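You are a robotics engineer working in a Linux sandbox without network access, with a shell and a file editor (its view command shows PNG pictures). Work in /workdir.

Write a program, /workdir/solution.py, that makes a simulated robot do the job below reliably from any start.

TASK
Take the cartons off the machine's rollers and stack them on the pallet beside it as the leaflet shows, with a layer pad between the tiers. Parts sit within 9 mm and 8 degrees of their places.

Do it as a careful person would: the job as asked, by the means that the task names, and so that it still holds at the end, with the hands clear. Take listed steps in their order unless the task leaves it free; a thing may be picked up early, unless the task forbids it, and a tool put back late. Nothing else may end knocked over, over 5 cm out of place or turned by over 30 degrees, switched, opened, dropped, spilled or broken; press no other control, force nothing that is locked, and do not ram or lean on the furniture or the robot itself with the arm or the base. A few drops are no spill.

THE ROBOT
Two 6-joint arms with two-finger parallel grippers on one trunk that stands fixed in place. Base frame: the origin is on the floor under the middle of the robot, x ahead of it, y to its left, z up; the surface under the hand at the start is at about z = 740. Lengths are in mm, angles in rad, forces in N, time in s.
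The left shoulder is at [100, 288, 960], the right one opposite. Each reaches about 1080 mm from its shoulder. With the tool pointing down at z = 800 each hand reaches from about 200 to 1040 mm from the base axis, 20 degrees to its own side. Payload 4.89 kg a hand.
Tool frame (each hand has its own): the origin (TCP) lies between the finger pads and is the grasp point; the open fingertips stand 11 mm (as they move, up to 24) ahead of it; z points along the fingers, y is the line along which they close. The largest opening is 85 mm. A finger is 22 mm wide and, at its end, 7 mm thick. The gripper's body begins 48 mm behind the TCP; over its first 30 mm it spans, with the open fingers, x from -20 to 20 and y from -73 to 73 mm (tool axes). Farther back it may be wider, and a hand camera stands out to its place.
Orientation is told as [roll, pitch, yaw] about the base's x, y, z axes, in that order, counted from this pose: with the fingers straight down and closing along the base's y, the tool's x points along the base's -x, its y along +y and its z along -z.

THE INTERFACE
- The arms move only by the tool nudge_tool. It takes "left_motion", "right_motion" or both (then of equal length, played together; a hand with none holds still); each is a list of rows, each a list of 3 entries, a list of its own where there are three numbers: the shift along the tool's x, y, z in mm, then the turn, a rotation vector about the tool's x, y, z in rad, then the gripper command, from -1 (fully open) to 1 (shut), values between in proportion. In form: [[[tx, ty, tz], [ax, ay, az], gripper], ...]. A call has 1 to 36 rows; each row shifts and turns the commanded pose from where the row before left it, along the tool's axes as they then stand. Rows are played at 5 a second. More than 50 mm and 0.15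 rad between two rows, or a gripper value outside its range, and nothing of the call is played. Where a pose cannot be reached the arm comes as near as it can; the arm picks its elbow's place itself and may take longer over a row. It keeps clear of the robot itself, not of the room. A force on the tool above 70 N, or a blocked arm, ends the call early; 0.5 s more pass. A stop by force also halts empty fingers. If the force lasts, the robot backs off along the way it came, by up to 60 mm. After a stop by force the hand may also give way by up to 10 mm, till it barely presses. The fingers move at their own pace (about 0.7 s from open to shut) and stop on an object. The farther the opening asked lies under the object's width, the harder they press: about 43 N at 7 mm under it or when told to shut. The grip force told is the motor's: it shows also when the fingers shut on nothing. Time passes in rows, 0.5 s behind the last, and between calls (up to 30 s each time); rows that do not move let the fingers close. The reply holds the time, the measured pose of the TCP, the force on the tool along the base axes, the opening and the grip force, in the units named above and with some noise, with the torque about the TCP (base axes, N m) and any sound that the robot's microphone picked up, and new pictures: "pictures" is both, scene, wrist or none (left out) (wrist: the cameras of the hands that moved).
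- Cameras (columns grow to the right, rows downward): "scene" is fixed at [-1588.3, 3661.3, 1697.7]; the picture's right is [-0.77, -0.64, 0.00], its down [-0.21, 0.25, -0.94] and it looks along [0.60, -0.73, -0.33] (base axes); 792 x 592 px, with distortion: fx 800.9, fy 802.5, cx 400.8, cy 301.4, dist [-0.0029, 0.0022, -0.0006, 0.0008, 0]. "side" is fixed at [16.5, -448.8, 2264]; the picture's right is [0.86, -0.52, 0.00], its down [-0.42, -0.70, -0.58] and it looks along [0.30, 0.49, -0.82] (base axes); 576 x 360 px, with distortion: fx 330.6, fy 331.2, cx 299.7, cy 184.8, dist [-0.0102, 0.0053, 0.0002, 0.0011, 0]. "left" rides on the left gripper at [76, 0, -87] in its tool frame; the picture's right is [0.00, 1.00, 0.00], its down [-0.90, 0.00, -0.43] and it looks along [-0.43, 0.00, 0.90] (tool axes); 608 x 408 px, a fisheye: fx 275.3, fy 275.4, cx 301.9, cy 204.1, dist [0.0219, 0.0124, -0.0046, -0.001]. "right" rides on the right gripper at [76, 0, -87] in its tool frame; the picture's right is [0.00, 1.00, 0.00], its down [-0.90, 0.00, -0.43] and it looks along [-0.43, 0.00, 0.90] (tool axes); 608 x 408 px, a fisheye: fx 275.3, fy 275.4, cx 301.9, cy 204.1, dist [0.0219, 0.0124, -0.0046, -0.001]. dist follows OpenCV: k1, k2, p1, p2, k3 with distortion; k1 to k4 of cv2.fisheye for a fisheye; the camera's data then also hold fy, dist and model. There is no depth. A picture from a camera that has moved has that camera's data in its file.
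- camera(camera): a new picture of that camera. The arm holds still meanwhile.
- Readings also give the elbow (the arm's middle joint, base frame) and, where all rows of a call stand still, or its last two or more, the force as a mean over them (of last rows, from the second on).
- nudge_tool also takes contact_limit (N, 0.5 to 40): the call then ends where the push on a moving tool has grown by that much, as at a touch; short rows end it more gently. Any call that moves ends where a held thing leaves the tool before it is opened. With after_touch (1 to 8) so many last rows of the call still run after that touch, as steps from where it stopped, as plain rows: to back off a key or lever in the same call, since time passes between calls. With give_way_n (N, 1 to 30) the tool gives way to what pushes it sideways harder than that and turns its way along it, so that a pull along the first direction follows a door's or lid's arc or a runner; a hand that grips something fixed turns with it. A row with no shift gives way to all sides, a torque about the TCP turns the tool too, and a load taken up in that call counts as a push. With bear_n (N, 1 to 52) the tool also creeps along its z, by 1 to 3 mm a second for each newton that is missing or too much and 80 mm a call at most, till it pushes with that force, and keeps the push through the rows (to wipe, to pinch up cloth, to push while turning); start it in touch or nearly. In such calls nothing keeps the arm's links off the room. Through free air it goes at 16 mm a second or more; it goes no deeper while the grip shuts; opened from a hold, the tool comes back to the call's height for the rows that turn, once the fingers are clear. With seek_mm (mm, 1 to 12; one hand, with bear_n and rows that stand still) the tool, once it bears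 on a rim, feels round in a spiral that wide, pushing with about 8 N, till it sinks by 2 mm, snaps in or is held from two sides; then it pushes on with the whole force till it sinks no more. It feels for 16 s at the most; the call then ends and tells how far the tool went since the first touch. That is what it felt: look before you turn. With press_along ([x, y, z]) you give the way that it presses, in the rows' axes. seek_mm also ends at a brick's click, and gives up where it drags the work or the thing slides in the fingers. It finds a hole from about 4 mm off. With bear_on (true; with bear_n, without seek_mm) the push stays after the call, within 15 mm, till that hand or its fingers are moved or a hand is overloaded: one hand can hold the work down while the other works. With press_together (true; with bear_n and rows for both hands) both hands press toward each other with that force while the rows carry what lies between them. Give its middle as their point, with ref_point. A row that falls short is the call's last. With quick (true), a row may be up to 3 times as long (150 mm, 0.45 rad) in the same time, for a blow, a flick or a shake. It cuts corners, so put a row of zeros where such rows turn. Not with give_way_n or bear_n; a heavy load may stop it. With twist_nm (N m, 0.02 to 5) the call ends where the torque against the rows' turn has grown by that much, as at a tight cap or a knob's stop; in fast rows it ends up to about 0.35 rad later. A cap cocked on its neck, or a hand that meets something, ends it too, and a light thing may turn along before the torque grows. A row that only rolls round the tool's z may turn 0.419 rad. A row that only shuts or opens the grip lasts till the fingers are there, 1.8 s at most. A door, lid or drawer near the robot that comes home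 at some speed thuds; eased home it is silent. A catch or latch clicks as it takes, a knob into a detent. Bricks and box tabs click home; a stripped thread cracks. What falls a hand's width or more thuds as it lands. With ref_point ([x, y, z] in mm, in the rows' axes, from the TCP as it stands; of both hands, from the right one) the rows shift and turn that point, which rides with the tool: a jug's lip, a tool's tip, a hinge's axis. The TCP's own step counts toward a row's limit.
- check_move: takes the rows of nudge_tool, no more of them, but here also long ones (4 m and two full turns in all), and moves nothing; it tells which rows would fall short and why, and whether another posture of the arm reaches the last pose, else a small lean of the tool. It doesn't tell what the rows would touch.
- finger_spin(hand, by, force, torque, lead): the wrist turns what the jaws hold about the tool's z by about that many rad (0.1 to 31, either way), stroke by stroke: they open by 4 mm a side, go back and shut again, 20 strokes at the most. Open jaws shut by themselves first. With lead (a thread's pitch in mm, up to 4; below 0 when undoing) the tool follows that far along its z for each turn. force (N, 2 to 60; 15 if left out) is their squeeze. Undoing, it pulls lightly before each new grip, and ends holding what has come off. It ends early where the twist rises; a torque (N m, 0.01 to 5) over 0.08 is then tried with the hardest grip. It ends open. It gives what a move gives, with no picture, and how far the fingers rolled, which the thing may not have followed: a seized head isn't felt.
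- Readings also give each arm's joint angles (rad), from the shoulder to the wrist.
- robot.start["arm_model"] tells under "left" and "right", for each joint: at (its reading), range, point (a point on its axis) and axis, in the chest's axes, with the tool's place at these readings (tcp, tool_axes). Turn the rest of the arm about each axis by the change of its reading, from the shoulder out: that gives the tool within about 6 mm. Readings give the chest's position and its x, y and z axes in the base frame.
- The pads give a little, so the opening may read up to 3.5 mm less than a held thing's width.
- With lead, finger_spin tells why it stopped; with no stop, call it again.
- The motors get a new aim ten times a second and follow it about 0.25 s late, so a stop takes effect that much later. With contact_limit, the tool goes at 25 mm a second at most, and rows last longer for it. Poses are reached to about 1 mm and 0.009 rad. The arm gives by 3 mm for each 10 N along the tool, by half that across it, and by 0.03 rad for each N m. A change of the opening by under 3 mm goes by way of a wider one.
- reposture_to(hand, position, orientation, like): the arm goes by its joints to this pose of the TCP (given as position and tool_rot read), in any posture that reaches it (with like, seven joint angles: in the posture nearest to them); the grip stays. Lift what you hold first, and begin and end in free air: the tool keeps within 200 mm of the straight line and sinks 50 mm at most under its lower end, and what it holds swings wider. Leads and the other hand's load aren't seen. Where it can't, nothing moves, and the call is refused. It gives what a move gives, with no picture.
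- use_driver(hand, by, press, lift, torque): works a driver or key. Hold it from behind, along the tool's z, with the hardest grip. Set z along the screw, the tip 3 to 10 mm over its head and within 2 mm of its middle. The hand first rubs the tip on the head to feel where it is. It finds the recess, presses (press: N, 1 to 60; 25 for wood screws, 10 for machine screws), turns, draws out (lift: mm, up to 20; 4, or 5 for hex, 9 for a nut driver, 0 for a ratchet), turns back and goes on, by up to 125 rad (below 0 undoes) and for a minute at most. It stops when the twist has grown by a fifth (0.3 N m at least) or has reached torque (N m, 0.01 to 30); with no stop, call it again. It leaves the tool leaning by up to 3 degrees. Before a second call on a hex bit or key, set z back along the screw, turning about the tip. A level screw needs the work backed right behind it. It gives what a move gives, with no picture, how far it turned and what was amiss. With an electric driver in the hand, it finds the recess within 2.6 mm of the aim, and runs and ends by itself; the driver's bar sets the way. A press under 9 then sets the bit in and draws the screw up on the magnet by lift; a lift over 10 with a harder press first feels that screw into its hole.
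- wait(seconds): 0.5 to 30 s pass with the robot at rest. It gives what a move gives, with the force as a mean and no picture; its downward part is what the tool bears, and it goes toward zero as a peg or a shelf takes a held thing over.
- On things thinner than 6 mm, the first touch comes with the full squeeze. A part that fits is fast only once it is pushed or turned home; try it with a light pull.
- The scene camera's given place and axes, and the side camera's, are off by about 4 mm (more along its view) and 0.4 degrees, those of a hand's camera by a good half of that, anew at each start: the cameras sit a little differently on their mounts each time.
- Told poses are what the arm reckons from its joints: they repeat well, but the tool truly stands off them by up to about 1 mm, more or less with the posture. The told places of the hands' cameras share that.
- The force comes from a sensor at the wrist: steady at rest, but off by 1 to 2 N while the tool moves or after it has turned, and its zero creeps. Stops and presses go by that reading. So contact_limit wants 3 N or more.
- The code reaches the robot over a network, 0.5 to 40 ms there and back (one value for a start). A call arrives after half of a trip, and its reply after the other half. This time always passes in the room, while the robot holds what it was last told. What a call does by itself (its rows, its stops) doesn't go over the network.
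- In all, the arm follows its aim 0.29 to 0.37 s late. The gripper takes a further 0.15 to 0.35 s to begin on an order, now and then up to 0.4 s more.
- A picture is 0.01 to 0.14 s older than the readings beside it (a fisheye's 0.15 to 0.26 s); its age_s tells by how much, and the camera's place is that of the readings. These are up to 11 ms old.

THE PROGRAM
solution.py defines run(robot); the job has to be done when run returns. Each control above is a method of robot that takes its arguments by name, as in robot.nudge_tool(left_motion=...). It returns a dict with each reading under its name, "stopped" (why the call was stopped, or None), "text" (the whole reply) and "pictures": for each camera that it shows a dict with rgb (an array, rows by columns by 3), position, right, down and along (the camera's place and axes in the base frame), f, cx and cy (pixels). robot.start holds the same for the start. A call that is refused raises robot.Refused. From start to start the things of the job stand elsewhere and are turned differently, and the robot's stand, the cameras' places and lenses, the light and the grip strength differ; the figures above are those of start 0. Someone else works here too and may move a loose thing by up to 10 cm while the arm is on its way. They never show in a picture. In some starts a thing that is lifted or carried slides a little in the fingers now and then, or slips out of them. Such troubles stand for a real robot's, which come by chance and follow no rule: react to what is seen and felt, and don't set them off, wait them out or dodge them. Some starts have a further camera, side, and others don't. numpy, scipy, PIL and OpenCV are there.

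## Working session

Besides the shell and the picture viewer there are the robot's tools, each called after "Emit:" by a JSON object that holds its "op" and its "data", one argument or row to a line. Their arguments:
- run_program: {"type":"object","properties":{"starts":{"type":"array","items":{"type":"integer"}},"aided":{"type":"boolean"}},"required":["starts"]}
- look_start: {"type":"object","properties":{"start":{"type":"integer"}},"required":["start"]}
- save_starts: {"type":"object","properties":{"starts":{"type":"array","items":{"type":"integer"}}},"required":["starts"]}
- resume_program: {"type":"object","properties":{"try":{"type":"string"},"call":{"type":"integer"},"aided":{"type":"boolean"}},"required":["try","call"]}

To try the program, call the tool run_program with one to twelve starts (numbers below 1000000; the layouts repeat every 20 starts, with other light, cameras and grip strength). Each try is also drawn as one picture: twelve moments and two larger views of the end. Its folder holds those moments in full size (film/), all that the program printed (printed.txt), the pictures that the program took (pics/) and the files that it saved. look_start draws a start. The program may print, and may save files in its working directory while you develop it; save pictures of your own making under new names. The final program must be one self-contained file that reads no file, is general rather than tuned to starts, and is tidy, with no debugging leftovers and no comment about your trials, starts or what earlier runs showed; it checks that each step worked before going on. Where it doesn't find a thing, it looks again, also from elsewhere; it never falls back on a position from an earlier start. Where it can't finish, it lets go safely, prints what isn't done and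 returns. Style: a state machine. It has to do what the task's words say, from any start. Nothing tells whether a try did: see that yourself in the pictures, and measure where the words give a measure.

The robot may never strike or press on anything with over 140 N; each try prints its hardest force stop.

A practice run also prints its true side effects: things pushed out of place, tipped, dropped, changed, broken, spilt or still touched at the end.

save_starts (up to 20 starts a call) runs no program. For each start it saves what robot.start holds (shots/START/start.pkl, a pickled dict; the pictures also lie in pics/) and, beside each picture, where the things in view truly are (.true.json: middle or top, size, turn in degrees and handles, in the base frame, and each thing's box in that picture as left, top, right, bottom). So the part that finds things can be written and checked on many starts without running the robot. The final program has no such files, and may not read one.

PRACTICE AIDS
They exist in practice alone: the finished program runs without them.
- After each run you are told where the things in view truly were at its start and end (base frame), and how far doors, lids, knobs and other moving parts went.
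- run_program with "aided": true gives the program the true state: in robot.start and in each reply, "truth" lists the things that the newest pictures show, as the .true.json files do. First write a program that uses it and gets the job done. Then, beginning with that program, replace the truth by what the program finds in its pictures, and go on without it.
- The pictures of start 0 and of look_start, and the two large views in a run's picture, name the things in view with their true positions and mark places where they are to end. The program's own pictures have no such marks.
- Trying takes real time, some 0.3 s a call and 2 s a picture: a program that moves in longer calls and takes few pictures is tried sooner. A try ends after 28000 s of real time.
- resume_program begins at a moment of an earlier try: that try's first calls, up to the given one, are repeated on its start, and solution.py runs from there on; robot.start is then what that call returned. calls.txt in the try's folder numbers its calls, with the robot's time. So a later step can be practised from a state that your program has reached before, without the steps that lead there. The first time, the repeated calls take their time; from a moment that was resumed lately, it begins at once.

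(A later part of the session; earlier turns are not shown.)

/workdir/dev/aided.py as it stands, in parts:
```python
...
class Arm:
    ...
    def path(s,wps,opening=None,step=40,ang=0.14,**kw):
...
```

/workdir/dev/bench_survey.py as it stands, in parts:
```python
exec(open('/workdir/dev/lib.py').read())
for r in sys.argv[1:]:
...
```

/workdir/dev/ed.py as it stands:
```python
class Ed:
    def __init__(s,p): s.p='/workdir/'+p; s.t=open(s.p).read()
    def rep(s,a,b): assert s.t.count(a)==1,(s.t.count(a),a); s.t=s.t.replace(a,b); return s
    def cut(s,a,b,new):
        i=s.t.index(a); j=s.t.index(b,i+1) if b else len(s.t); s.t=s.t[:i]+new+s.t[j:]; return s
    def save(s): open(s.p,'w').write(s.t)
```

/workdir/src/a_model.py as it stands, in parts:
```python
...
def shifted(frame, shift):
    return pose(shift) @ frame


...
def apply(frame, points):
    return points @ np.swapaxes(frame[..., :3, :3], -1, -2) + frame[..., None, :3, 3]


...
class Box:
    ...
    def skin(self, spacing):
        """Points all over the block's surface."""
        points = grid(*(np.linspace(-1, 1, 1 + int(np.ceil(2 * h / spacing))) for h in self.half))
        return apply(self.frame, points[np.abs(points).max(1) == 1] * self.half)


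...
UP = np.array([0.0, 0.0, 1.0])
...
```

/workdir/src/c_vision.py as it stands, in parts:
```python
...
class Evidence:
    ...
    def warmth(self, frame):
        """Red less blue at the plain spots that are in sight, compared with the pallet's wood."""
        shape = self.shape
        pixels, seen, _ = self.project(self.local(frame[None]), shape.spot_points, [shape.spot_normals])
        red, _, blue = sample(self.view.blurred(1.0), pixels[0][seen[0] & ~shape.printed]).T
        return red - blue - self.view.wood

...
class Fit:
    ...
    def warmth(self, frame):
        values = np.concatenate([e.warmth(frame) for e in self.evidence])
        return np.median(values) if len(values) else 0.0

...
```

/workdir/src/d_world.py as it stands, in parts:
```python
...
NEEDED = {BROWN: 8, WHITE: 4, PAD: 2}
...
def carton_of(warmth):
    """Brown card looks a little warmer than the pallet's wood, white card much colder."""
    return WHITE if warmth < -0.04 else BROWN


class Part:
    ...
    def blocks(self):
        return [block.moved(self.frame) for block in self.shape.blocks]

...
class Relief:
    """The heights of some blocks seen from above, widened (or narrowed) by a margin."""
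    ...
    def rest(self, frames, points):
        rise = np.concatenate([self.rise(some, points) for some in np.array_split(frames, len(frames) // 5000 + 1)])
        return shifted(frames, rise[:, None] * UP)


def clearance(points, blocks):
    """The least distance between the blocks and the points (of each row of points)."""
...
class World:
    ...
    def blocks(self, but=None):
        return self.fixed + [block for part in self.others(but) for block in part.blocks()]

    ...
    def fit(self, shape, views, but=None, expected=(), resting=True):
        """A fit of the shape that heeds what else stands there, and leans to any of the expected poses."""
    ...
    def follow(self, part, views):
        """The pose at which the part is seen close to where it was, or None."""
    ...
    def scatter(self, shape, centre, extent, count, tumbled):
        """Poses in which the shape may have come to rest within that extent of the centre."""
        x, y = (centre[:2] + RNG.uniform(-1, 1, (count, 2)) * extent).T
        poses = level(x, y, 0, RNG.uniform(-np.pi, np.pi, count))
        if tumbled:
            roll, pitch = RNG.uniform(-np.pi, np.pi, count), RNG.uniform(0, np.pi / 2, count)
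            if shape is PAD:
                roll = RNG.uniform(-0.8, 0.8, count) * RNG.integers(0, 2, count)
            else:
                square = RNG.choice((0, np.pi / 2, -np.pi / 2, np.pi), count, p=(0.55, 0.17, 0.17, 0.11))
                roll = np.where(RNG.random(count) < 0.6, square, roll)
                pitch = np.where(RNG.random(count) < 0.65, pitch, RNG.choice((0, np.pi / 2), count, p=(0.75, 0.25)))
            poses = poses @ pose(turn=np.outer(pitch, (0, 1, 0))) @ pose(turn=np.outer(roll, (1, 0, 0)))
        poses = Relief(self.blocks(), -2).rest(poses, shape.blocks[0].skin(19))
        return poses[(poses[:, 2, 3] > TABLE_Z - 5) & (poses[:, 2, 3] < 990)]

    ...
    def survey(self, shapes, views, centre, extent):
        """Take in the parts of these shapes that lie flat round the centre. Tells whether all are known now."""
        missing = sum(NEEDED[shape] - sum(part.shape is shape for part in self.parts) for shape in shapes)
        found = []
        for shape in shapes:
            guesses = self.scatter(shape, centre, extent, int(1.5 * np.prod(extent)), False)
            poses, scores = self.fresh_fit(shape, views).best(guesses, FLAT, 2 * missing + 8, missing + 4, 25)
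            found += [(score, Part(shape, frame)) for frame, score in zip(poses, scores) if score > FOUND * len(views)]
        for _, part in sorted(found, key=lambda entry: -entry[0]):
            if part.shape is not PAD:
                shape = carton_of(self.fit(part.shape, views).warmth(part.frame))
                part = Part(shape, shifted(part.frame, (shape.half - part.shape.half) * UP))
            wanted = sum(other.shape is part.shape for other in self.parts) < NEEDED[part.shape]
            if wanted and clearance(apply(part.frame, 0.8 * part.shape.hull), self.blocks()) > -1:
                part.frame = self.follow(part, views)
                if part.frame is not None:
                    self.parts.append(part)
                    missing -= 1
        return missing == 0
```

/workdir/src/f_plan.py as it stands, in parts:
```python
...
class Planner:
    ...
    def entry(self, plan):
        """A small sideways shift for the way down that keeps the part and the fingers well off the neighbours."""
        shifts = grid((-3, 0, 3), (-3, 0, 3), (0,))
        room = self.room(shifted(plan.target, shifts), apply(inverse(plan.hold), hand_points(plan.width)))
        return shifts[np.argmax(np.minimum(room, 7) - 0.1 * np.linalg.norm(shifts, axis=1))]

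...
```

Emit:
{"op": "run_program", "data": {
  "starts": [200,201,202,203,204,205,206,207,208,209,210,211],
  "aided": true
}}

```text
start 200: the program ran to its end; ended at 624 s after 422 calls; force stops 0; side effects: none; picture: runs/021_start200/film.png
truly, at the start (base frame, mm): small brown carton middle [547.0, 182.0, 816.0], turned 0.0 degrees; small brown carton middle [783.0, 182.0, 816.0], turned 1.0 degrees; small brown carton middle [665.0, 434.0, 816.0], turned 1.0 degrees; small brown carton middle [547.0, 350.0, 816.0], turned 1.0 degrees; layer pad middle [546.0, -279.0, 751.0], turned 159.0 degrees; small brown carton middle [783.0, 434.0, 816.0], turned 1.0 degrees; small brown carton middle [665.0, 350.0, 816.0], turned 1.0 degrees; small brown carton middle [546.0, 274.0, 816.0], turned 2.0 degrees; small brown carton middle [665.0, 266.0, 816.0], turned 0.0 degrees; layer pad middle [787.0, -290.0, 751.0], turned -90.0 degrees; small white carton middle [547.0, 434.0, 812.0], turned 1.0 degrees; small white carton middle [665.0, 182.0, 812.0], turned 1.0 degrees; small white carton middle [783.0, 350.0, 812.0], turned 0.0 degrees; small white carton middle [783.0, 266.0, 812.0], turned -1.0 degrees; small pallet middle [685.0, -32.0, 759.0], turned -90.0 degrees
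truly, at the end (base frame, mm): small brown carton middle [742.0, -60.0, 802.0], turned -90.0 degrees; small brown carton middle [659.0, -89.0, 802.0], turned 0.0 degrees; small brown carton middle [742.0, -7.0, 853.0], turned -90.0 degrees; small brown carton middle [628.0, -61.0, 853.0], turned -90.0 degrees; layer pad middle [685.0, -31.0, 837.0], turned 180.0 degrees; small brown carton middle [659.0, 25.0, 853.0], turned 0.0 degrees; small brown carton middle [712.0, -89.0, 853.0], turned 0.0 degrees; small brown carton middle [628.0, -6.0, 802.0], turned -90.0 degrees; small brown carton middle [714.0, 25.0, 802.0], turned 0.0 degrees; layer pad middle [685.0, -30.0, 888.0], turned -90.0 degrees; small white carton middle [712.0, 25.0, 900.0], turned 0.0 degrees; small white carton middle [741.0, -59.0, 900.0], turned -90.0 degrees; small white carton middle [627.0, -5.0, 900.0], turned -90.0 degrees; small white carton middle [659.0, -88.0, 900.0], turned 0.0 degrees
 372.1 The brown carton has slid in the fingers.
 382.8 The brown carton has slid in the fingers.
 447.2 The fingers touched something on the way to the white carton.
 603.2 The white carton has slid in the fingers.
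 618.9 The stack is built.

start 201: the program ran to its end; ended at 572 s after 383 calls; force stops 0; side effects: none; picture: runs/021_start201/film.png
truly, at the start (base frame, mm): small brown carton middle [447.0, 182.0, 816.0], turned 0.0 degrees; small brown carton middle [683.0, 182.0, 816.0], turned 1.0 degrees; small brown carton middle [565.0, 434.0, 816.0], turned 1.0 degrees; small brown carton middle [447.0, 350.0, 816.0], turned 1.0 degrees; layer pad middle [481.0, -286.0, 751.0], turned 82.0 degrees; small brown carton middle [683.0, 434.0, 816.0], turned 1.0 degrees; small brown carton middle [565.0, 350.0, 816.0], turned 1.0 degrees; small brown carton middle [447.0, 266.0, 816.0], turned 1.0 degrees; small brown carton middle [565.0, 266.0, 816.0], turned 0.0 degrees; layer pad middle [680.0, -305.0, 751.0], turned -90.0 degrees; small white carton middle [447.0, 434.0, 812.0], turned 1.0 degrees; small white carton middle [565.0, 182.0, 812.0], turned 1.0 degrees; small white carton middle [683.0, 350.0, 812.0], turned 0.0 degrees; small white carton middle [683.0, 266.0, 812.0], turned -1.0 degrees; small pallet middle [585.0, -32.0, 759.0], turned -90.0 degrees
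truly, at the end (base frame, mm): small brown carton middle [642.0, -60.0, 802.0], turned -90.0 degrees; small brown carton middle [559.0, -90.0, 802.0], turned 0.0 degrees; small brown carton middle [642.0, -7.0, 853.0], turned -90.0 degrees; small brown carton middle [528.0, -60.0, 853.0], turned -90.0 degrees; layer pad middle [585.0, -32.0, 837.0], turned 90.0 degrees; small brown carton middle [558.0, 25.0, 853.0], turned 0.0 degrees; small brown carton middle [614.0, -89.0, 853.0], turned 0.0 degrees; small brown carton middle [527.0, -7.0, 802.0], turned -90.0 degrees; small brown carton middle [613.0, 24.0, 802.0], turned 0.0 degrees; layer pad middle [584.0, -31.0, 888.0], turned -89.0 degrees; small white carton middle [612.0, 24.0, 900.0], turned 1.0 degrees; small white carton middle [642.0, -60.0, 900.0], turned -90.0 degrees; small white carton middle [528.0, -7.0, 900.0], turned -90.0 degrees; small white carton middle [558.0, -89.0, 900.0], turned 0.0 degrees
 566.7 The stack is built.

start 202: the program ran to its end; ended at 687 s after 448 calls; force stops 0; side effects: none; picture: runs/021_start202/film.png
truly, at the start (base frame, mm): small brown carton middle [547.0, 182.0, 816.0], turned 0.0 degrees; small brown carton middle [783.0, 182.0, 816.0], turned 1.0 degrees; small brown carton middle [665.0, 434.0, 816.0], turned 1.0 degrees; small brown carton middle [547.0, 350.0, 816.0], turned 1.0 degrees; layer pad middle [554.0, -265.0, 751.0], turned 89.0 degrees; small brown carton middle [783.0, 434.0, 816.0], turned 1.0 degrees; small brown carton middle [665.0, 350.0, 816.0], turned 1.0 degrees; small brown carton middle [547.0, 266.0, 816.0], turned 1.0 degrees; small brown carton middle [665.0, 266.0, 816.0], turned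 0.0 degrees; layer pad middle [760.0, -340.0, 751.0], turned -86.0 degrees; small white carton middle [547.0, 434.0, 812.0], turned 1.0 degrees; small white carton middle [665.0, 182.0, 812.0], turned 1.0 degrees; small white carton middle [783.0, 350.0, 812.0], turned 0.0 degrees; small white carton middle [783.0, 266.0, 812.0], turned -1.0 degrees; small pallet middle [685.0, -32.0, 759.0], turned -90.0 degrees; leaflet middle [994.0, -273.0, 873.0], turned -93.0 degrees
truly, at the end (base frame, mm): small brown carton middle [742.0, -59.0, 802.0], turned -90.0 degrees; small brown carton middle [658.0, -88.0, 802.0], turned 0.0 degrees; small brown carton middle [742.0, -6.0, 853.0], turned -90.0 degrees; small brown carton middle [712.0, 25.0, 802.0], turned 0.0 degrees; layer pad middle [684.0, -32.0, 837.0], turned 90.0 degrees; small brown carton middle [659.0, 25.0, 853.0], turned 0.0 degrees; small brown carton middle [712.0, -89.0, 853.0], turned 0.0 degrees; small brown carton middle [628.0, -5.0, 802.0], turned -90.0 degrees; small brown carton middle [628.0, -59.0, 853.0], turned -90.0 degrees; layer pad middle [684.0, -32.0, 888.0], turned -90.0 degrees; small white carton middle [713.0, 25.0, 900.0], turned 0.0 degrees; small white carton middle [742.0, -59.0, 900.0], turned -90.0 degrees; small white carton middle [628.0, -5.0, 900.0], turned -90.0 degrees; small white carton middle [657.0, -88.0, 900.0], turned 0.0 degrees
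 177.0 The brown carton has slid in the fingers.
 197.9 The fingers touched something on the way to the brown carton.
 395.4 The brown carton slipped out of the fingers.
 557.6 The white carton has slid in the fingers.
 591.1 The white carton has slid in the fingers.
 682.4 The stack is built.

start 203: the program ran to its end; ended at 599 s after 391 calls; force stops 0; side effects: none; picture: runs/021_start203/film.png
truly, at the start (base frame, mm): small brown carton middle [447.0, 82.0, 816.0], turned 0.0 degrees; small brown carton middle [683.0, 82.0, 816.0], turned 1.0 degrees; small brown carton middle [565.0, 334.0, 816.0], turned 1.0 degrees; small brown carton middle [447.0, 250.0, 816.0], turned 1.0 degrees; layer pad middle [467.0, -441.0, 751.0], turned 64.0 degrees; small brown carton middle [683.0, 334.0, 816.0], turned 1.0 degrees; small brown carton middle [565.0, 250.0, 816.0], turned 1.0 degrees; small brown carton middle [447.0, 166.0, 816.0], turned 1.0 degrees; small brown carton middle [565.0, 166.0, 816.0], turned 0.0 degrees; layer pad middle [690.0, -389.0, 751.0], turned -91.0 degrees; small white carton middle [447.0, 334.0, 812.0], turned 1.0 degrees; small white carton middle [565.0, 82.0, 812.0], turned 1.0 degrees; small white carton middle [683.0, 250.0, 812.0], turned 0.0 degrees; small white carton middle [683.0, 166.0, 812.0], turned -1.0 degrees; small pallet middle [585.0, -132.0, 759.0], turned -90.0 degrees; leaflet middle [916.0, -424.0, 873.0], turned -97.0 degrees
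truly, at the end (base frame, mm): small brown carton middle [641.0, -160.0, 802.0], turned -90.0 degrees; small brown carton middle [559.0, -190.0, 802.0], turned 0.0 degrees; small brown carton middle [642.0, -106.0, 853.0], turned -90.0 degrees; small brown carton middle [528.0, -160.0, 853.0], turned -90.0 degrees; layer pad middle [585.0, -130.0, 888.0], turned 90.0 degrees; small brown carton middle [559.0, -76.0, 853.0], turned 0.0 degrees; small brown carton middle [612.0, -189.0, 853.0], turned 0.0 degrees; small brown carton middle [528.0, -105.0, 802.0], turned -90.0 degrees; small brown carton middle [612.0, -75.0, 802.0], turned 0.0 degrees; layer pad middle [585.0, -131.0, 837.0], turned -91.0 degrees; small white carton middle [612.0, -76.0, 900.0], turned 0.0 degrees; small white carton middle [642.0, -159.0, 900.0], turned -90.0 degrees; small white carton middle [528.0, -105.0, 900.0], turned -90.0 degrees; small white carton middle [558.0, -189.0, 900.0], turned 0.0 degrees
 496.5 The white carton has slid in the fingers.
 536.0 The white carton has slid in the fingers.
 593.7 The stack is built.

start 204: the program ran to its end; ended at 590 s after 383 calls; force stops 0; side effects: none; picture: runs/021_start204/film.png
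truly, at the start (base frame, mm): small brown carton middle [597.0, 82.0, 816.0], turned 0.0 degrees; small brown carton middle [833.0, 82.0, 816.0], turned 1.0 degrees; small brown carton middle [715.0, 334.0, 816.0], turned 1.0 degrees; small brown carton middle [597.0, 250.0, 816.0], turned 1.0 degrees; layer pad middle [650.0, -427.0, 751.0], turned -92.0 degrees; small brown carton middle [833.0, 334.0, 816.0], turned 1.0 degrees; small brown carton middle [715.0, 250.0, 816.0], turned 1.0 degrees; small brown carton middle [597.0, 166.0, 816.0], turned 1.0 degrees; small brown carton middle [715.0, 166.0, 816.0], turned 0.0 degrees; layer pad middle [868.0, -377.0, 751.0], turned 90.0 degrees; small white carton middle [597.0, 334.0, 812.0], turned 1.0 degrees; small white carton middle [715.0, 82.0, 812.0], turned 1.0 degrees; small white carton middle [833.0, 250.0, 812.0], turned 0.0 degrees; small white carton middle [833.0, 166.0, 812.0], turned -1.0 degrees; small pallet middle [735.0, -132.0, 759.0], turned -90.0 degrees
truly, at the end (base frame, mm): small brown carton middle [791.0, -158.0, 802.0], turned -90.0 degrees; small brown carton middle [708.0, -189.0, 802.0], turned 0.0 degrees; small brown carton middle [791.0, -104.0, 853.0], turned -90.0 degrees; small brown carton middle [677.0, -159.0, 853.0], turned -90.0 degrees; layer pad middle [735.0, -133.0, 888.0], turned -90.0 degrees; small brown carton middle [709.0, -75.0, 853.0], turned 0.0 degrees; small brown carton middle [762.0, -190.0, 853.0], turned 0.0 degrees; small brown carton middle [677.0, -105.0, 802.0], turned -90.0 degrees; small brown carton middle [762.0, -74.0, 802.0], turned 0.0 degrees; layer pad middle [735.0, -132.0, 837.0], turned 91.0 degrees; small white carton middle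 [761.0, -74.0, 900.0], turned 0.0 degrees; small white carton middle [791.0, -157.0, 900.0], turned -90.0 degrees; small white carton middle [677.0, -105.0, 900.0], turned -90.0 degrees; small white carton middle [708.0, -190.0, 900.0], turned 0.0 degrees
 585.4 The stack is built.

start 205: the program ran to its end; ended at 598 s after 403 calls; force stops 0; side effects: none; picture: runs/021_start205/film.png
truly, at the start (base frame, mm): small brown carton middle [497.0, 82.0, 816.0], turned 0.0 degrees; small brown carton middle [733.0, 82.0, 816.0], turned 1.0 degrees; small brown carton middle [615.0, 334.0, 816.0], turned 1.0 degrees; small brown carton middle [497.0, 250.0, 816.0], turned 1.0 degrees; layer pad middle [530.0, -368.0, 751.0], turned 9.0 degrees; small brown carton middle [733.0, 334.0, 816.0], turned 1.0 degrees; small brown carton middle [615.0, 250.0, 816.0], turned 1.0 degrees; small brown carton middle [497.0, 166.0, 816.0], turned 1.0 degrees; small brown carton middle [615.0, 166.0, 816.0], turned 0.0 degrees; layer pad middle [741.0, -355.0, 751.0], turned 85.0 degrees; small white carton middle [497.0, 334.0, 812.0], turned 1.0 degrees; small white carton middle [615.0, 82.0, 812.0], turned 1.0 degrees; small white carton middle [733.0, 250.0, 812.0], turned 0.0 degrees; small white carton middle [733.0, 166.0, 812.0], turned -1.0 degrees; small pallet middle [635.0, -132.0, 759.0], turned -90.0 degrees; leaflet middle [957.0, -433.0, 873.0], turned -91.0 degrees
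truly, at the end (base frame, mm): small brown carton middle [692.0, -159.0, 802.0], turned -90.0 degrees; small brown carton middle [608.0, -188.0, 802.0], turned 0.0 degrees; small brown carton middle [692.0, -106.0, 853.0], turned -90.0 degrees; small brown carton middle [578.0, -159.0, 853.0], turned -90.0 degrees; layer pad middle [635.0, -129.0, 837.0], turned 0.0 degrees; small brown carton middle [608.0, -74.0, 853.0], turned 0.0 degrees; small brown carton middle [662.0, -188.0, 853.0], turned 0.0 degrees; small brown carton middle [579.0, -106.0, 802.0], turned -89.0 degrees; small brown carton middle [661.0, -74.0, 802.0], turned 1.0 degrees; layer pad middle [635.0, -131.0, 888.0], turned 90.0 degrees; small white carton middle [661.0, -73.0, 900.0], turned 1.0 degrees; small white carton middle [692.0, -159.0, 900.0], turned -90.0 degrees; small white carton middle [578.0, -105.0, 900.0], turned -90.0 degrees; small white carton middle [607.0, -188.0, 900.0], turned 0.0 degrees
 110.7 The brown carton has slid in the fingers.
 249.9 The pad has slid in the fingers.
 287.2 The brown carton has slid in the fingers.
 389.3 The brown carton has slid in the fingers.
 536.5 The white carton has slid in the fingers.
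 592.9 The stack is built.

start 206: the program ran to its end; ended at 586 s after 383 calls; force stops 0; side effects: none; picture: runs/021_start206/film.png
truly, at the start (base frame, mm): small brown carton middle [447.0, 132.0, 816.0], turned 0.0 degrees; small brown carton middle [683.0, 132.0, 816.0], turned 1.0 degrees; small brown carton middle [565.0, 384.0, 816.0], turned 1.0 degrees; small brown carton middle [447.0, 300.0, 816.0], turned 1.0 degrees; layer pad middle [460.0, -401.0, 751.0], turned -90.0 degrees; small brown carton middle [683.0, 384.0, 816.0], turned 1.0 degrees; small brown carton middle [565.0, 300.0, 816.0], turned 1.0 degrees; small brown carton middle [447.0, 216.0, 816.0], turned 1.0 degrees; small brown carton middle [565.0, 216.0, 816.0], turned 0.0 degrees; layer pad middle [668.0, -387.0, 751.0], turned -79.0 degrees; small white carton middle [447.0, 384.0, 812.0], turned 1.0 degrees; small white carton middle [565.0, 132.0, 812.0], turned 1.0 degrees; small white carton middle [683.0, 300.0, 812.0], turned 0.0 degrees; small white carton middle [683.0, 216.0, 812.0], turned -1.0 degrees; small pallet middle [585.0, -82.0, 759.0], turned -90.0 degrees
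truly, at the end (base frame, mm): small brown carton middle [643.0, -109.0, 802.0], turned -90.0 degrees; small brown carton middle [559.0, -140.0, 802.0], turned 0.0 degrees; small brown carton middle [642.0, -55.0, 853.0], turned -90.0 degrees; small brown carton middle [529.0, -110.0, 853.0], turned -90.0 degrees; layer pad middle [585.0, -83.0, 837.0], turned -90.0 degrees; small brown carton middle [559.0, -25.0, 853.0], turned 0.0 degrees; small brown carton middle [613.0, -139.0, 853.0], turned 0.0 degrees; small brown carton middle [528.0, -56.0, 802.0], turned -90.0 degrees; small brown carton middle [612.0, -25.0, 802.0], turned 0.0 degrees; layer pad middle [585.0, -80.0, 888.0], turned -90.0 degrees; small white carton middle [612.0, -25.0, 900.0], turned 0.0 degrees; small white carton middle [642.0, -109.0, 900.0], turned -90.0 degrees; small white carton middle [527.0, -56.0, 900.0], turned -90.0 degrees; small white carton middle [560.0, -139.0, 900.0], turned 0.0 degrees
 581.0 The stack is built.

start 207: the program ran to its end; ended at 648 s after 424 calls; force stops 0; side effects: none; picture: runs/021_start207/film.png
truly, at the start (base frame, mm): small brown carton middle [497.0, 82.0, 816.0], turned 0.0 degrees; small brown carton middle [733.0, 82.0, 816.0], turned 1.0 degrees; small brown carton middle [615.0, 334.0, 816.0], turned 1.0 degrees; small brown carton middle [497.0, 250.0, 816.0], turned 1.0 degrees; layer pad middle [536.0, -337.0, 751.0], turned -95.0 degrees; small brown carton middle [733.0, 334.0, 816.0], turned 1.0 degrees; small brown carton middle [615.0, 250.0, 816.0], turned 1.0 degrees; small brown carton middle [497.0, 166.0, 816.0], turned 1.0 degrees; small brown carton middle [615.0, 166.0, 816.0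], turned 0.0 degrees; layer pad middle [764.0, -425.0, 751.0], turned -71.0 degrees; small white carton middle [497.0, 334.0, 812.0], turned 1.0 degrees; small white carton middle [615.0, 82.0, 812.0], turned 1.0 degrees; small white carton middle [733.0, 250.0, 812.0], turned 0.0 degrees; small white carton middle [733.0, 166.0, 812.0], turned -1.0 degrees; small pallet middle [635.0, -132.0, 759.0], turned -90.0 degrees
truly, at the end (base frame, mm): small brown carton middle [692.0, -160.0, 802.0], turned -90.0 degrees; small brown carton middle [608.0, -190.0, 802.0], turned 0.0 degrees; small brown carton middle [692.0, -106.0, 853.0], turned -90.0 degrees; small brown carton middle [577.0, -159.0, 853.0], turned -90.0 degrees; layer pad middle [635.0, -133.0, 837.0], turned -90.0 degrees; small brown carton middle [607.0, -76.0, 853.0], turned 0.0 degrees; small brown carton middle [662.0, -190.0, 853.0], turned 0.0 degrees; small brown carton middle [577.0, -105.0, 802.0], turned -90.0 degrees; small brown carton middle [661.0, -75.0, 802.0], turned 0.0 degrees; layer pad middle [636.0, -132.0, 888.0], turned -90.0 degrees; small white carton middle [662.0, -76.0, 900.0], turned 0.0 degrees; small white carton middle [692.0, -160.0, 900.0], turned -90.0 degrees; small white carton middle [577.0, -105.0, 900.0], turned -90.0 degrees; small white carton middle [607.0, -191.0, 900.0], turned 0.0 degrees
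 132.6 The brown carton slipped out of the fingers.
 221.8 The brown carton has slid in the fingers.
 230.3 The brown carton has slid in the fingers.
 524.6 The white carton has slid in the fingers.
 643.6 The stack is built.

start 208: the program ran to its end; ended at 590 s after 395 calls; force stops 0; side effects: none; picture: runs/021_start208/film.png
truly, at the start (base frame, mm): small brown carton middle [547.0, 132.0, 816.0], turned 0.0 degrees; small brown carton middle [783.0, 132.0, 816.0], turned 1.0 degrees; small brown carton middle [665.0, 384.0, 816.0], turned 1.0 degrees; small brown carton middle [547.0, 300.0, 816.0], turned 1.0 degrees; layer pad middle [561.0, -424.0, 751.0], turned -10.0 degrees; small brown carton middle [783.0, 384.0, 816.0], turned 1.0 degrees; small brown carton middle [665.0, 300.0, 816.0], turned 1.0 degrees; small brown carton middle [547.0, 216.0, 816.0], turned 1.0 degrees; small brown carton middle [665.0, 216.0, 816.0], turned 0.0 degrees; layer pad middle [821.0, -319.0, 751.0], turned -87.0 degrees; small white carton middle [547.0, 384.0, 812.0], turned 1.0 degrees; small white carton middle [665.0, 132.0, 812.0], turned 1.0 degrees; small white carton middle [783.0, 300.0, 812.0], turned 0.0 degrees; small white carton middle [783.0, 216.0, 812.0], turned -1.0 degrees; small pallet middle [685.0, -82.0, 759.0], turned -90.0 degrees
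truly, at the end (base frame, mm): small brown carton middle [741.0, -110.0, 802.0], turned -90.0 degrees; small brown carton middle [658.0, -139.0, 802.0], turned 0.0 degrees; small brown carton middle [742.0, -56.0, 853.0], turned -90.0 degrees; small brown carton middle [627.0, -110.0, 853.0], turned -90.0 degrees; layer pad middle [684.0, -82.0, 888.0], turned 0.0 degrees; small brown carton middle [659.0, -25.0, 853.0], turned 0.0 degrees; small brown carton middle [712.0, -139.0, 853.0], turned 0.0 degrees; small brown carton middle [628.0, -56.0, 802.0], turned -90.0 degrees; small brown carton middle [713.0, -25.0, 802.0], turned 0.0 degrees; layer pad middle [684.0, -83.0, 837.0], turned -91.0 degrees; small white carton middle [712.0, -25.0, 900.0], turned 0.0 degrees; small white carton middle [742.0, -110.0, 900.0], turned -90.0 degrees; small white carton middle [628.0, -56.0, 900.0], turned -90.0 degrees; small white carton middle [658.0, -139.0, 900.0], turned 0.0 degrees
 246.1 The pad has slid in the fingers.
 463.6 The white carton has slid in the fingers.
 500.8 The white carton has slid in the fingers.
 585.7 The stack is built.

start 209: the program ran to its end; ended at 701 s after 447 calls; force stops 0; side effects: none; picture: runs/021_start209/film.png
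truly, at the start (base frame, mm): small brown carton middle [547.0, 82.0, 816.0], turned 0.0 degrees; small brown carton middle [783.0, 82.0, 816.0], turned 1.0 degrees; small brown carton middle [665.0, 334.0, 816.0], turned 1.0 degrees; small brown carton middle [545.0, 264.0, 816.0], turned 2.0 degrees; layer pad middle [569.0, -408.0, 751.0], turned -91.0 degrees; small brown carton middle [783.0, 334.0, 816.0], turned 1.0 degrees; small brown carton middle [665.0, 250.0, 816.0], turned 1.0 degrees; small brown carton middle [546.0, 162.0, 816.0], turned -1.0 degrees; small brown carton middle [665.0, 166.0, 816.0], turned 0.0 degrees; layer pad middle [783.0, -384.0, 751.0], turned 83.0 degrees; small white carton middle [547.0, 334.0, 812.0], turned 1.0 degrees; small white carton middle [665.0, 82.0, 812.0], turned 1.0 degrees; small white carton middle [783.0, 250.0, 812.0], turned 0.0 degrees; small white carton middle [783.0, 166.0, 812.0], turned -1.0 degrees; small pallet middle [685.0, -132.0, 759.0], turned -90.0 degrees
truly, at the end (base frame, mm): small brown carton middle [742.0, -158.0, 802.0], turned -90.0 degrees; small brown carton middle [658.0, -189.0, 802.0], turned 0.0 degrees; small brown carton middle [743.0, -105.0, 853.0], turned -90.0 degrees; small brown carton middle [628.0, -159.0, 853.0], turned -90.0 degrees; layer pad middle [685.0, -132.0, 837.0], turned -90.0 degrees; small brown carton middle [658.0, -75.0, 853.0], turned 0.0 degrees; small brown carton middle [712.0, -189.0, 853.0], turned 0.0 degrees; small brown carton middle [627.0, -105.0, 802.0], turned -90.0 degrees; small brown carton middle [711.0, -75.0, 802.0], turned 0.0 degrees; layer pad middle [685.0, -132.0, 888.0], turned 90.0 degrees; small white carton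 middle [711.0, -75.0, 900.0], turned 0.0 degrees; small white carton middle [742.0, -158.0, 900.0], turned -90.0 degrees; small white carton middle [627.0, -105.0, 900.0], turned -90.0 degrees; small white carton middle [658.0, -189.0, 900.0], turned 0.0 degrees
 276.5 The brown carton has slid in the fingers.
 384.5 The brown carton has slid in the fingers.
 467.0 The brown carton has slid in the fingers.
 585.4 The white carton has slid in the fingers.
 593.7 The white carton touched 4 mm early.
 604.3 The white carton touched 4 mm early.
 672.3 The white carton has slid in the fingers.
 696.3 The stack is built.

start 210: the program ran to its end; ended at 593 s after 387 calls; force stops 0; side effects: none; picture: runs/021_start210/film.png
truly, at the start (base frame, mm): small brown carton middle [497.0, 82.0, 816.0], turned 0.0 degrees; small brown carton middle [733.0, 82.0, 816.0], turned 1.0 degrees; small brown carton middle [615.0, 334.0, 816.0], turned 1.0 degrees; small brown carton middle [497.0, 250.0, 816.0], turned 1.0 degrees; layer pad middle [541.0, -409.0, 751.0], turned -92.0 degrees; small brown carton middle [733.0, 334.0, 816.0], turned 1.0 degrees; small brown carton middle [615.0, 250.0, 816.0], turned 1.0 degrees; small brown carton middle [497.0, 166.0, 816.0], turned 1.0 degrees; small brown carton middle [615.0, 166.0, 816.0], turned 0.0 degrees; layer pad middle [730.0, -405.0, 751.0], turned -90.0 degrees; small white carton middle [497.0, 334.0, 812.0], turned 1.0 degrees; small white carton middle [615.0, 82.0, 812.0], turned 1.0 degrees; small white carton middle [733.0, 250.0, 812.0], turned 0.0 degrees; small white carton middle [733.0, 166.0, 812.0], turned -1.0 degrees; small pallet middle [635.0, -132.0, 759.0],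 turned -90.0 degrees; leaflet middle [958.0, -356.0, 873.0], turned -94.0 degrees
truly, at the end (base frame, mm): small brown carton middle [692.0, -160.0, 802.0], turned -90.0 degrees; small brown carton middle [608.0, -189.0, 802.0], turned 0.0 degrees; small brown carton middle [691.0, -106.0, 853.0], turned -90.0 degrees; small brown carton middle [577.0, -160.0, 853.0], turned -90.0 degrees; layer pad middle [635.0, -132.0, 837.0], turned -90.0 degrees; small brown carton middle [608.0, -76.0, 853.0], turned 0.0 degrees; small brown carton middle [662.0, -189.0, 853.0], turned 0.0 degrees; small brown carton middle [577.0, -106.0, 802.0], turned -90.0 degrees; small brown carton middle [663.0, -76.0, 802.0], turned 0.0 degrees; layer pad middle [636.0, -132.0, 888.0], turned -90.0 degrees; small white carton middle [661.0, -75.0, 900.0], turned 0.0 degrees; small white carton middle [691.0, -160.0, 900.0], turned -90.0 degrees; small white carton middle [578.0, -106.0, 900.0], turned -90.0 degrees; small white carton middle [608.0, -189.0, 900.0], turned 0.0 degrees
 212.4 The brown carton has slid in the fingers.
 588.6 The stack is built.

start 211: the program ran to its end; ended at 594 s after 387 calls; force stops 0; side effects: none; picture: runs/021_start211/film.png
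truly, at the start (base frame, mm): small brown carton middle [447.0, 132.0, 816.0], turned 0.0 degrees; small brown carton middle [683.0, 132.0, 816.0], turned 1.0 degrees; small brown carton middle [565.0, 384.0, 816.0], turned 1.0 degrees; small brown carton middle [447.0, 300.0, 816.0], turned 1.0 degrees; layer pad middle [470.0, -393.0, 751.0], turned 94.0 degrees; small brown carton middle [683.0, 384.0, 816.0], turned 1.0 degrees; small brown carton middle [565.0, 300.0, 816.0], turned 1.0 degrees; small brown carton middle [447.0, 216.0, 816.0], turned 1.0 degrees; small brown carton middle [565.0, 216.0, 816.0], turned 0.0 degrees; layer pad middle [680.0, -371.0, 751.0], turned -93.0 degrees; small white carton middle [447.0, 384.0, 812.0], turned 1.0 degrees; small white carton middle [565.0, 132.0, 812.0], turned 1.0 degrees; small white carton middle [683.0, 300.0, 812.0], turned 0.0 degrees; small white carton middle [683.0, 216.0, 812.0], turned -1.0 degrees; small pallet middle [585.0, -82.0, 759.0], turned -90.0 degrees
truly, at the end (base frame, mm): small brown carton middle [641.0, -110.0, 802.0], turned -90.0 degrees; small brown carton middle [558.0, -140.0, 802.0], turned 0.0 degrees; small brown carton middle [641.0, -56.0, 853.0], turned -90.0 degrees; small brown carton middle [528.0, -110.0, 853.0], turned -90.0 degrees; layer pad middle [584.0, -82.0, 837.0], turned 90.0 degrees; small brown carton middle [558.0, -26.0, 853.0], turned 0.0 degrees; small brown carton middle [613.0, -140.0, 853.0], turned 0.0 degrees; small brown carton middle [528.0, -56.0, 802.0], turned -90.0 degrees; small brown carton middle [613.0, -26.0, 802.0], turned 0.0 degrees; layer pad middle [584.0, -83.0, 888.0], turned -90.0 degrees; small white carton middle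 [612.0, -25.0, 900.0], turned 0.0 degrees; small white carton middle [641.0, -111.0, 900.0], turned -90.0 degrees; small white carton middle [527.0, -56.0, 900.0], turned -89.0 degrees; small white carton middle [558.0, -140.0, 900.0], turned 0.0 degrees
 565.0 The white carton has slid in the fingers.
 589.2 The stack is built.
```

```bash
cd /workdir; ls runs/021_start200 runs/021_start200/film; grep -c . runs/021_start2*/out.txt | tr '\n' ' '; grep -h "NONE\|STOPPED\|SOUND\|CHECK left\|CHECK right" runs/021_start2*/out.txt | cut -c1-170 | head -30; for s in 200 202 207 209; do grep -h "search" runs/021_start$s/out.txt | cut -c1-170; done
```

```text
runs/021_start200:
calls.txt
film
film.png
log.pkl
out.txt
pics
printed.txt
solution.py

runs/021_start200/film:
00_0s.png
01_23s.png
02_58s.png
03_90s.png
04_112s.png
05_140s.png
06_197s.png
07_248s.png
08_311s.png
09_392s.png
10_545s.png
11_624s.png
runs/021_start200/out.txt:302 runs/021_start201/out.txt:275 runs/021_start202/out.txt:335 runs/021_start203/out.txt:282 runs/021_start204/out.txt:277 runs/021_start205/out.txt:290 runs/021_start206/out.txt:276 runs/021_start207/out.txt:308 runs/021_start208/out.txt:284 runs/021_start209/out.txt:333 runs/021_start210/out.txt:279 runs/021_start211/out.txt:278   74.4   follow [10, 11, 12, 13] NONE brown [-139.1  214.2  828. ] yaw -0 tilt 0 cl 0.23/81 err [-0.3  1.5 12. ] yaw -0.4 tilt 0/0
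 395.4 STOPPED stopped in row 9 (left hand): the held thing left the tool; the commanded pose is now the measured one
  74.3   follow [10, 11, 12, 13] NONE brown [-138.6  214.8  828. ] yaw -0 tilt 0 cl 0.25/84 err [-0.4  1.4 12. ] yaw -0.3 tilt 0/0
 132.6 STOPPED stopped in row 8 (left hand): the held thing left the tool; the commanded pose is now the measured one
  78.2   follow [10, 11, 12, 13] NONE brown [ 99.3 381.8 816. ] yaw -0 tilt 0 cl 0.23/126 err [  0.  -84.2   0. ] yaw -1.5 tilt 0/0
  78.2   follow [10, 11, 12, 13] NONE brown [106.6 381.9 816. ] yaw 179 tilt 0 cl 0.25/121 err [  7.3 -84.1   0. ] yaw -1.5 tilt 0/0
  73.2   follow [10, 11, 12, 13] NONE brown [-138.4  215.2  828. ] yaw -0 tilt 0 cl 0.24/83 err [-0.6  0.4 12. ] yaw -0.3 tilt 0/0
 465.6   search [69, 70, 71, 72] white carton ('43.4', 'white [-33.2 239.9 812. ] yaw -177 tilt 0', 'cl 0.56/144', 'err [1.  1.1 0. ] yaw 0.4 tilt 0/0')
 216.3   search [31, 32, 33, 34] brown carton ('47.5', 'brown [-83.8 317.3 816. ] yaw -179 tilt 0', 'cl 0.58/133', 'err [0.5 0.3 0. ] yaw 0.0 tilt 0/0')
 415.2   search [58, 59, 60, 61] brown carton ('45.1', 'brown [-20.9 460.9 816. ] yaw -9 tilt 0', 'cl 0.57/130', 'err [0.2 0.5 0. ] yaw -0.5 tilt 0/0')
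 153.0   search [21, 22, 23, 24] brown carton ('43.1', 'brown [ 98.1 219.1 817.3] yaw -177 tilt 0', 'cl 0.56/130', 'err [ 1.  -0.   1.3] yaw 0.0 tilt 0/0')
 131.3   search [17, 18, 19, 20] white carton ('45.7', 'white [ 98.9 381.7 812. ] yaw 180 tilt 0', 'cl 0.60/119', 'err [-0.4 -0.3  0. ] yaw -0.3 tilt 0/0')
```

View /workdir/runs/021_start202/film.png

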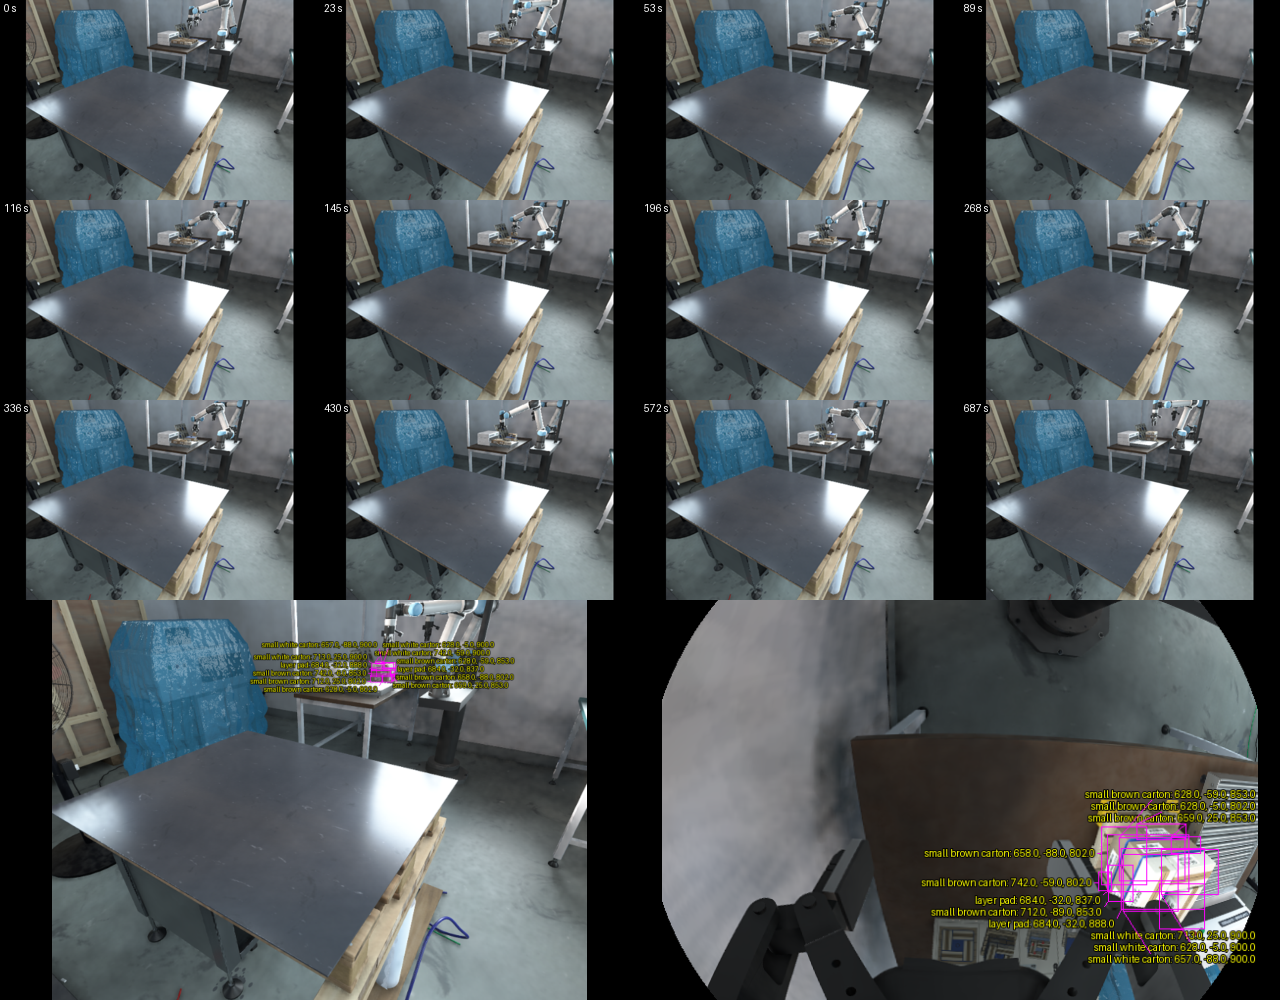

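```bash
cd /workdir; cat > /tmp/e.py <<'EOF'
import sys; sys.path.insert(0,'/workdir/dev')
from ed import Ed
Ed('src/d_world.py').rep("poses = Relief(self.blocks(), -2).rest(poses, shape.blocks[0].skin(19))","poses = Relief(self.blocks(), -2 if tumbled else -4).rest(poses, shape.blocks[0].skin(19))").cut('''        for _, part in sorted(found, key=lambda entry: -entry[0]):''','''        return missing == 0''','''        for _, seen in sorted(found, key=lambda entry: -entry[0]):
            by_colour = carton_of(self.fit(seen.shape, views).warmth(seen.frame))
            for shape in sorted(shapes, key=lambda shape: shape is not by_colour):
                part = Part(shape, shifted(seen.frame, (shape.half - seen.shape.half) * UP))
                wanted = sum(other.shape is shape for other in self.parts) < NEEDED[shape]
                if wanted and clearance(apply(part.frame, 0.8 * shape.hull), self.blocks()) > -1:
                    part.frame = self.follow(part, views)
                    if part.frame is not None:
                        self.parts.append(part)
                        missing -= 1
''').save()
EOF
python3 /tmp/e.py; cat dev/bench_survey.py; export OMP_NUM_THREADS=1; (python3 dev/bench_survey.py runs/021_start20[0-5] > /tmp/f1.txt 2>&1) & (python3 dev/bench_survey.py runs/021_start20[6-9] runs/021_start21? > /tmp/f2.txt 2>&1); wait; cut -c1-200 /tmp/f1.txt /tmp/f2.txt
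```

```text
exec(open('/workdir/dev/lib.py').read())
for r in sys.argv[1:]:
    L=load(r); S=[i for i,e in enumerate(L) if e['tag']=='SURVEY']; e=L[S[-1]+1]; W=World(e['pallet']); t0=time.time()
    def VV(i):
        v=V(L,i)
        if 'wood' not in L[i]:
            cal=[V(L,k) for k in (S[:4] if L[i]['hand']=='right' else S[6:10])]
            v.wood=0.13+Fit(PALLET,[Evidence(c,PALLET) for c in cal]).warmth(e['pallet'])
        return v
    pv=[VV(i) for i in S[4:6]]; vs=[VV(i) for i in S[10:14]]
    a=[W.survey([PAD],pv,W.at(-20,-300,0),(190,180))]
    b=[W.survey([BROWN,WHITE],vs,W.at(-20,340,0),(160,165)) for _ in range(2)]
    truth=dict(truth=sum((L[i]['truth'] or [] for i in S),[]))
    if not truth['truth']: print(r,a,b,len(W.parts)); continue
    err=[p.error(poseof(near(truth,p.shape,place(p.frame)))) for p in W.parts]
    print(r,a,b,len(W.parts),W.parts[-1].shape.name,W.local(W.parts[-1].frame),np.array(err),'%.0fs'%(time.time()-t0))
runs/021_start200 [True] [True, True] 14 brown carton [-136.5  381.7  816. ] [1.2 0.4 1.1 1.  1.3 1.4 0.9 1.2 1.5 0.8 1.6 0.8 1.3 0.6] 13s
runs/021_start201 [True] [False, True] 14 brown carton [-136.8  298.5  816. ] [1.1 1.4 0.8 0.2 0.9 0.8 0.8 0.2 0.6 0.8 1.  0.3 0.6 0.3] 14s
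runs/021_start202 [True] [False, True] 14 brown carton [ 96.2 214.  816. ] [0.8 1.2 0.9 0.8 1.1 1.  0.5 0.5 1.  0.4 0.8 0.8 0.9 1.1] 14s
runs/021_start203 [True] [True, True] 14 brown carton [ 97.1 466.3 816. ] [0.9 0.6 0.7 0.9 0.5 0.6 0.8 0.9 0.3 0.7 0.5 0.9 0.3 0.2] 14s
runs/021_start204 [True] [False, True] 14 brown carton [-136.1  382.2  816. ] [1.4 0.7 0.9 0.6 1.4 0.9 0.6 0.4 0.4 0.6 1.3 1.2 0.8 0.9] 14s
runs/021_start205 [True] [True, True] 14 brown carton [-137.5  381.6  816. ] [1.  0.3 1.  1.  1.  0.9 0.8 1.4 0.9 0.8 1.1 1.1 0.4 0.8] 14s
runs/021_start206 [True] [False, True] 14 brown carton [100.1 465.8 816. ] [0.9 0.5 0.5 0.3 1.2 0.5 0.3 0.7 0.9 0.7 1.  0.6 0.7 0.9] 14s
runs/021_start207 [True] [False, True] 14 brown carton [-136.2  214.6  816. ] [0.2 1.4 1.4 1.6 0.7 0.6 1.3 0.8 0.7 0.8 0.5 1.6 1.5 1.7] 14s
runs/021_start208 [True] [False, True] 14 brown carton [ 97.4 213.8 816. ] [1.6 0.9 1.5 1.  1.3 0.7 1.1 1.2 1.4 1.8 1.9 0.6 0.9 1.6] 14s
runs/021_start209 [True] [True, True] 14 brown carton [ 98.3 214.2 816. ] [0.6 1.1 0.5 0.2 0.5 0.5 0.5 0.2 1.2 0.6 0.8 0.6 0.2 0.7] 14s
runs/021_start210 [True] [True, True] 14 brown carton [-137.5  382.   816. ] [1.2 0.9 1.1 1.1 0.9 1.  1.  1.  1.1 1.  0.9 0.7 0.8 1. ] 14s
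runs/021_start211 [True] [False, True] 14 white carton [-19.5 214.3 812. ] [1.5 0.7 0.5 0.5 0.4 0.6 0.5 0.7 0.9 0.3 0.3 0.3 0.3 0.6] 14s
```

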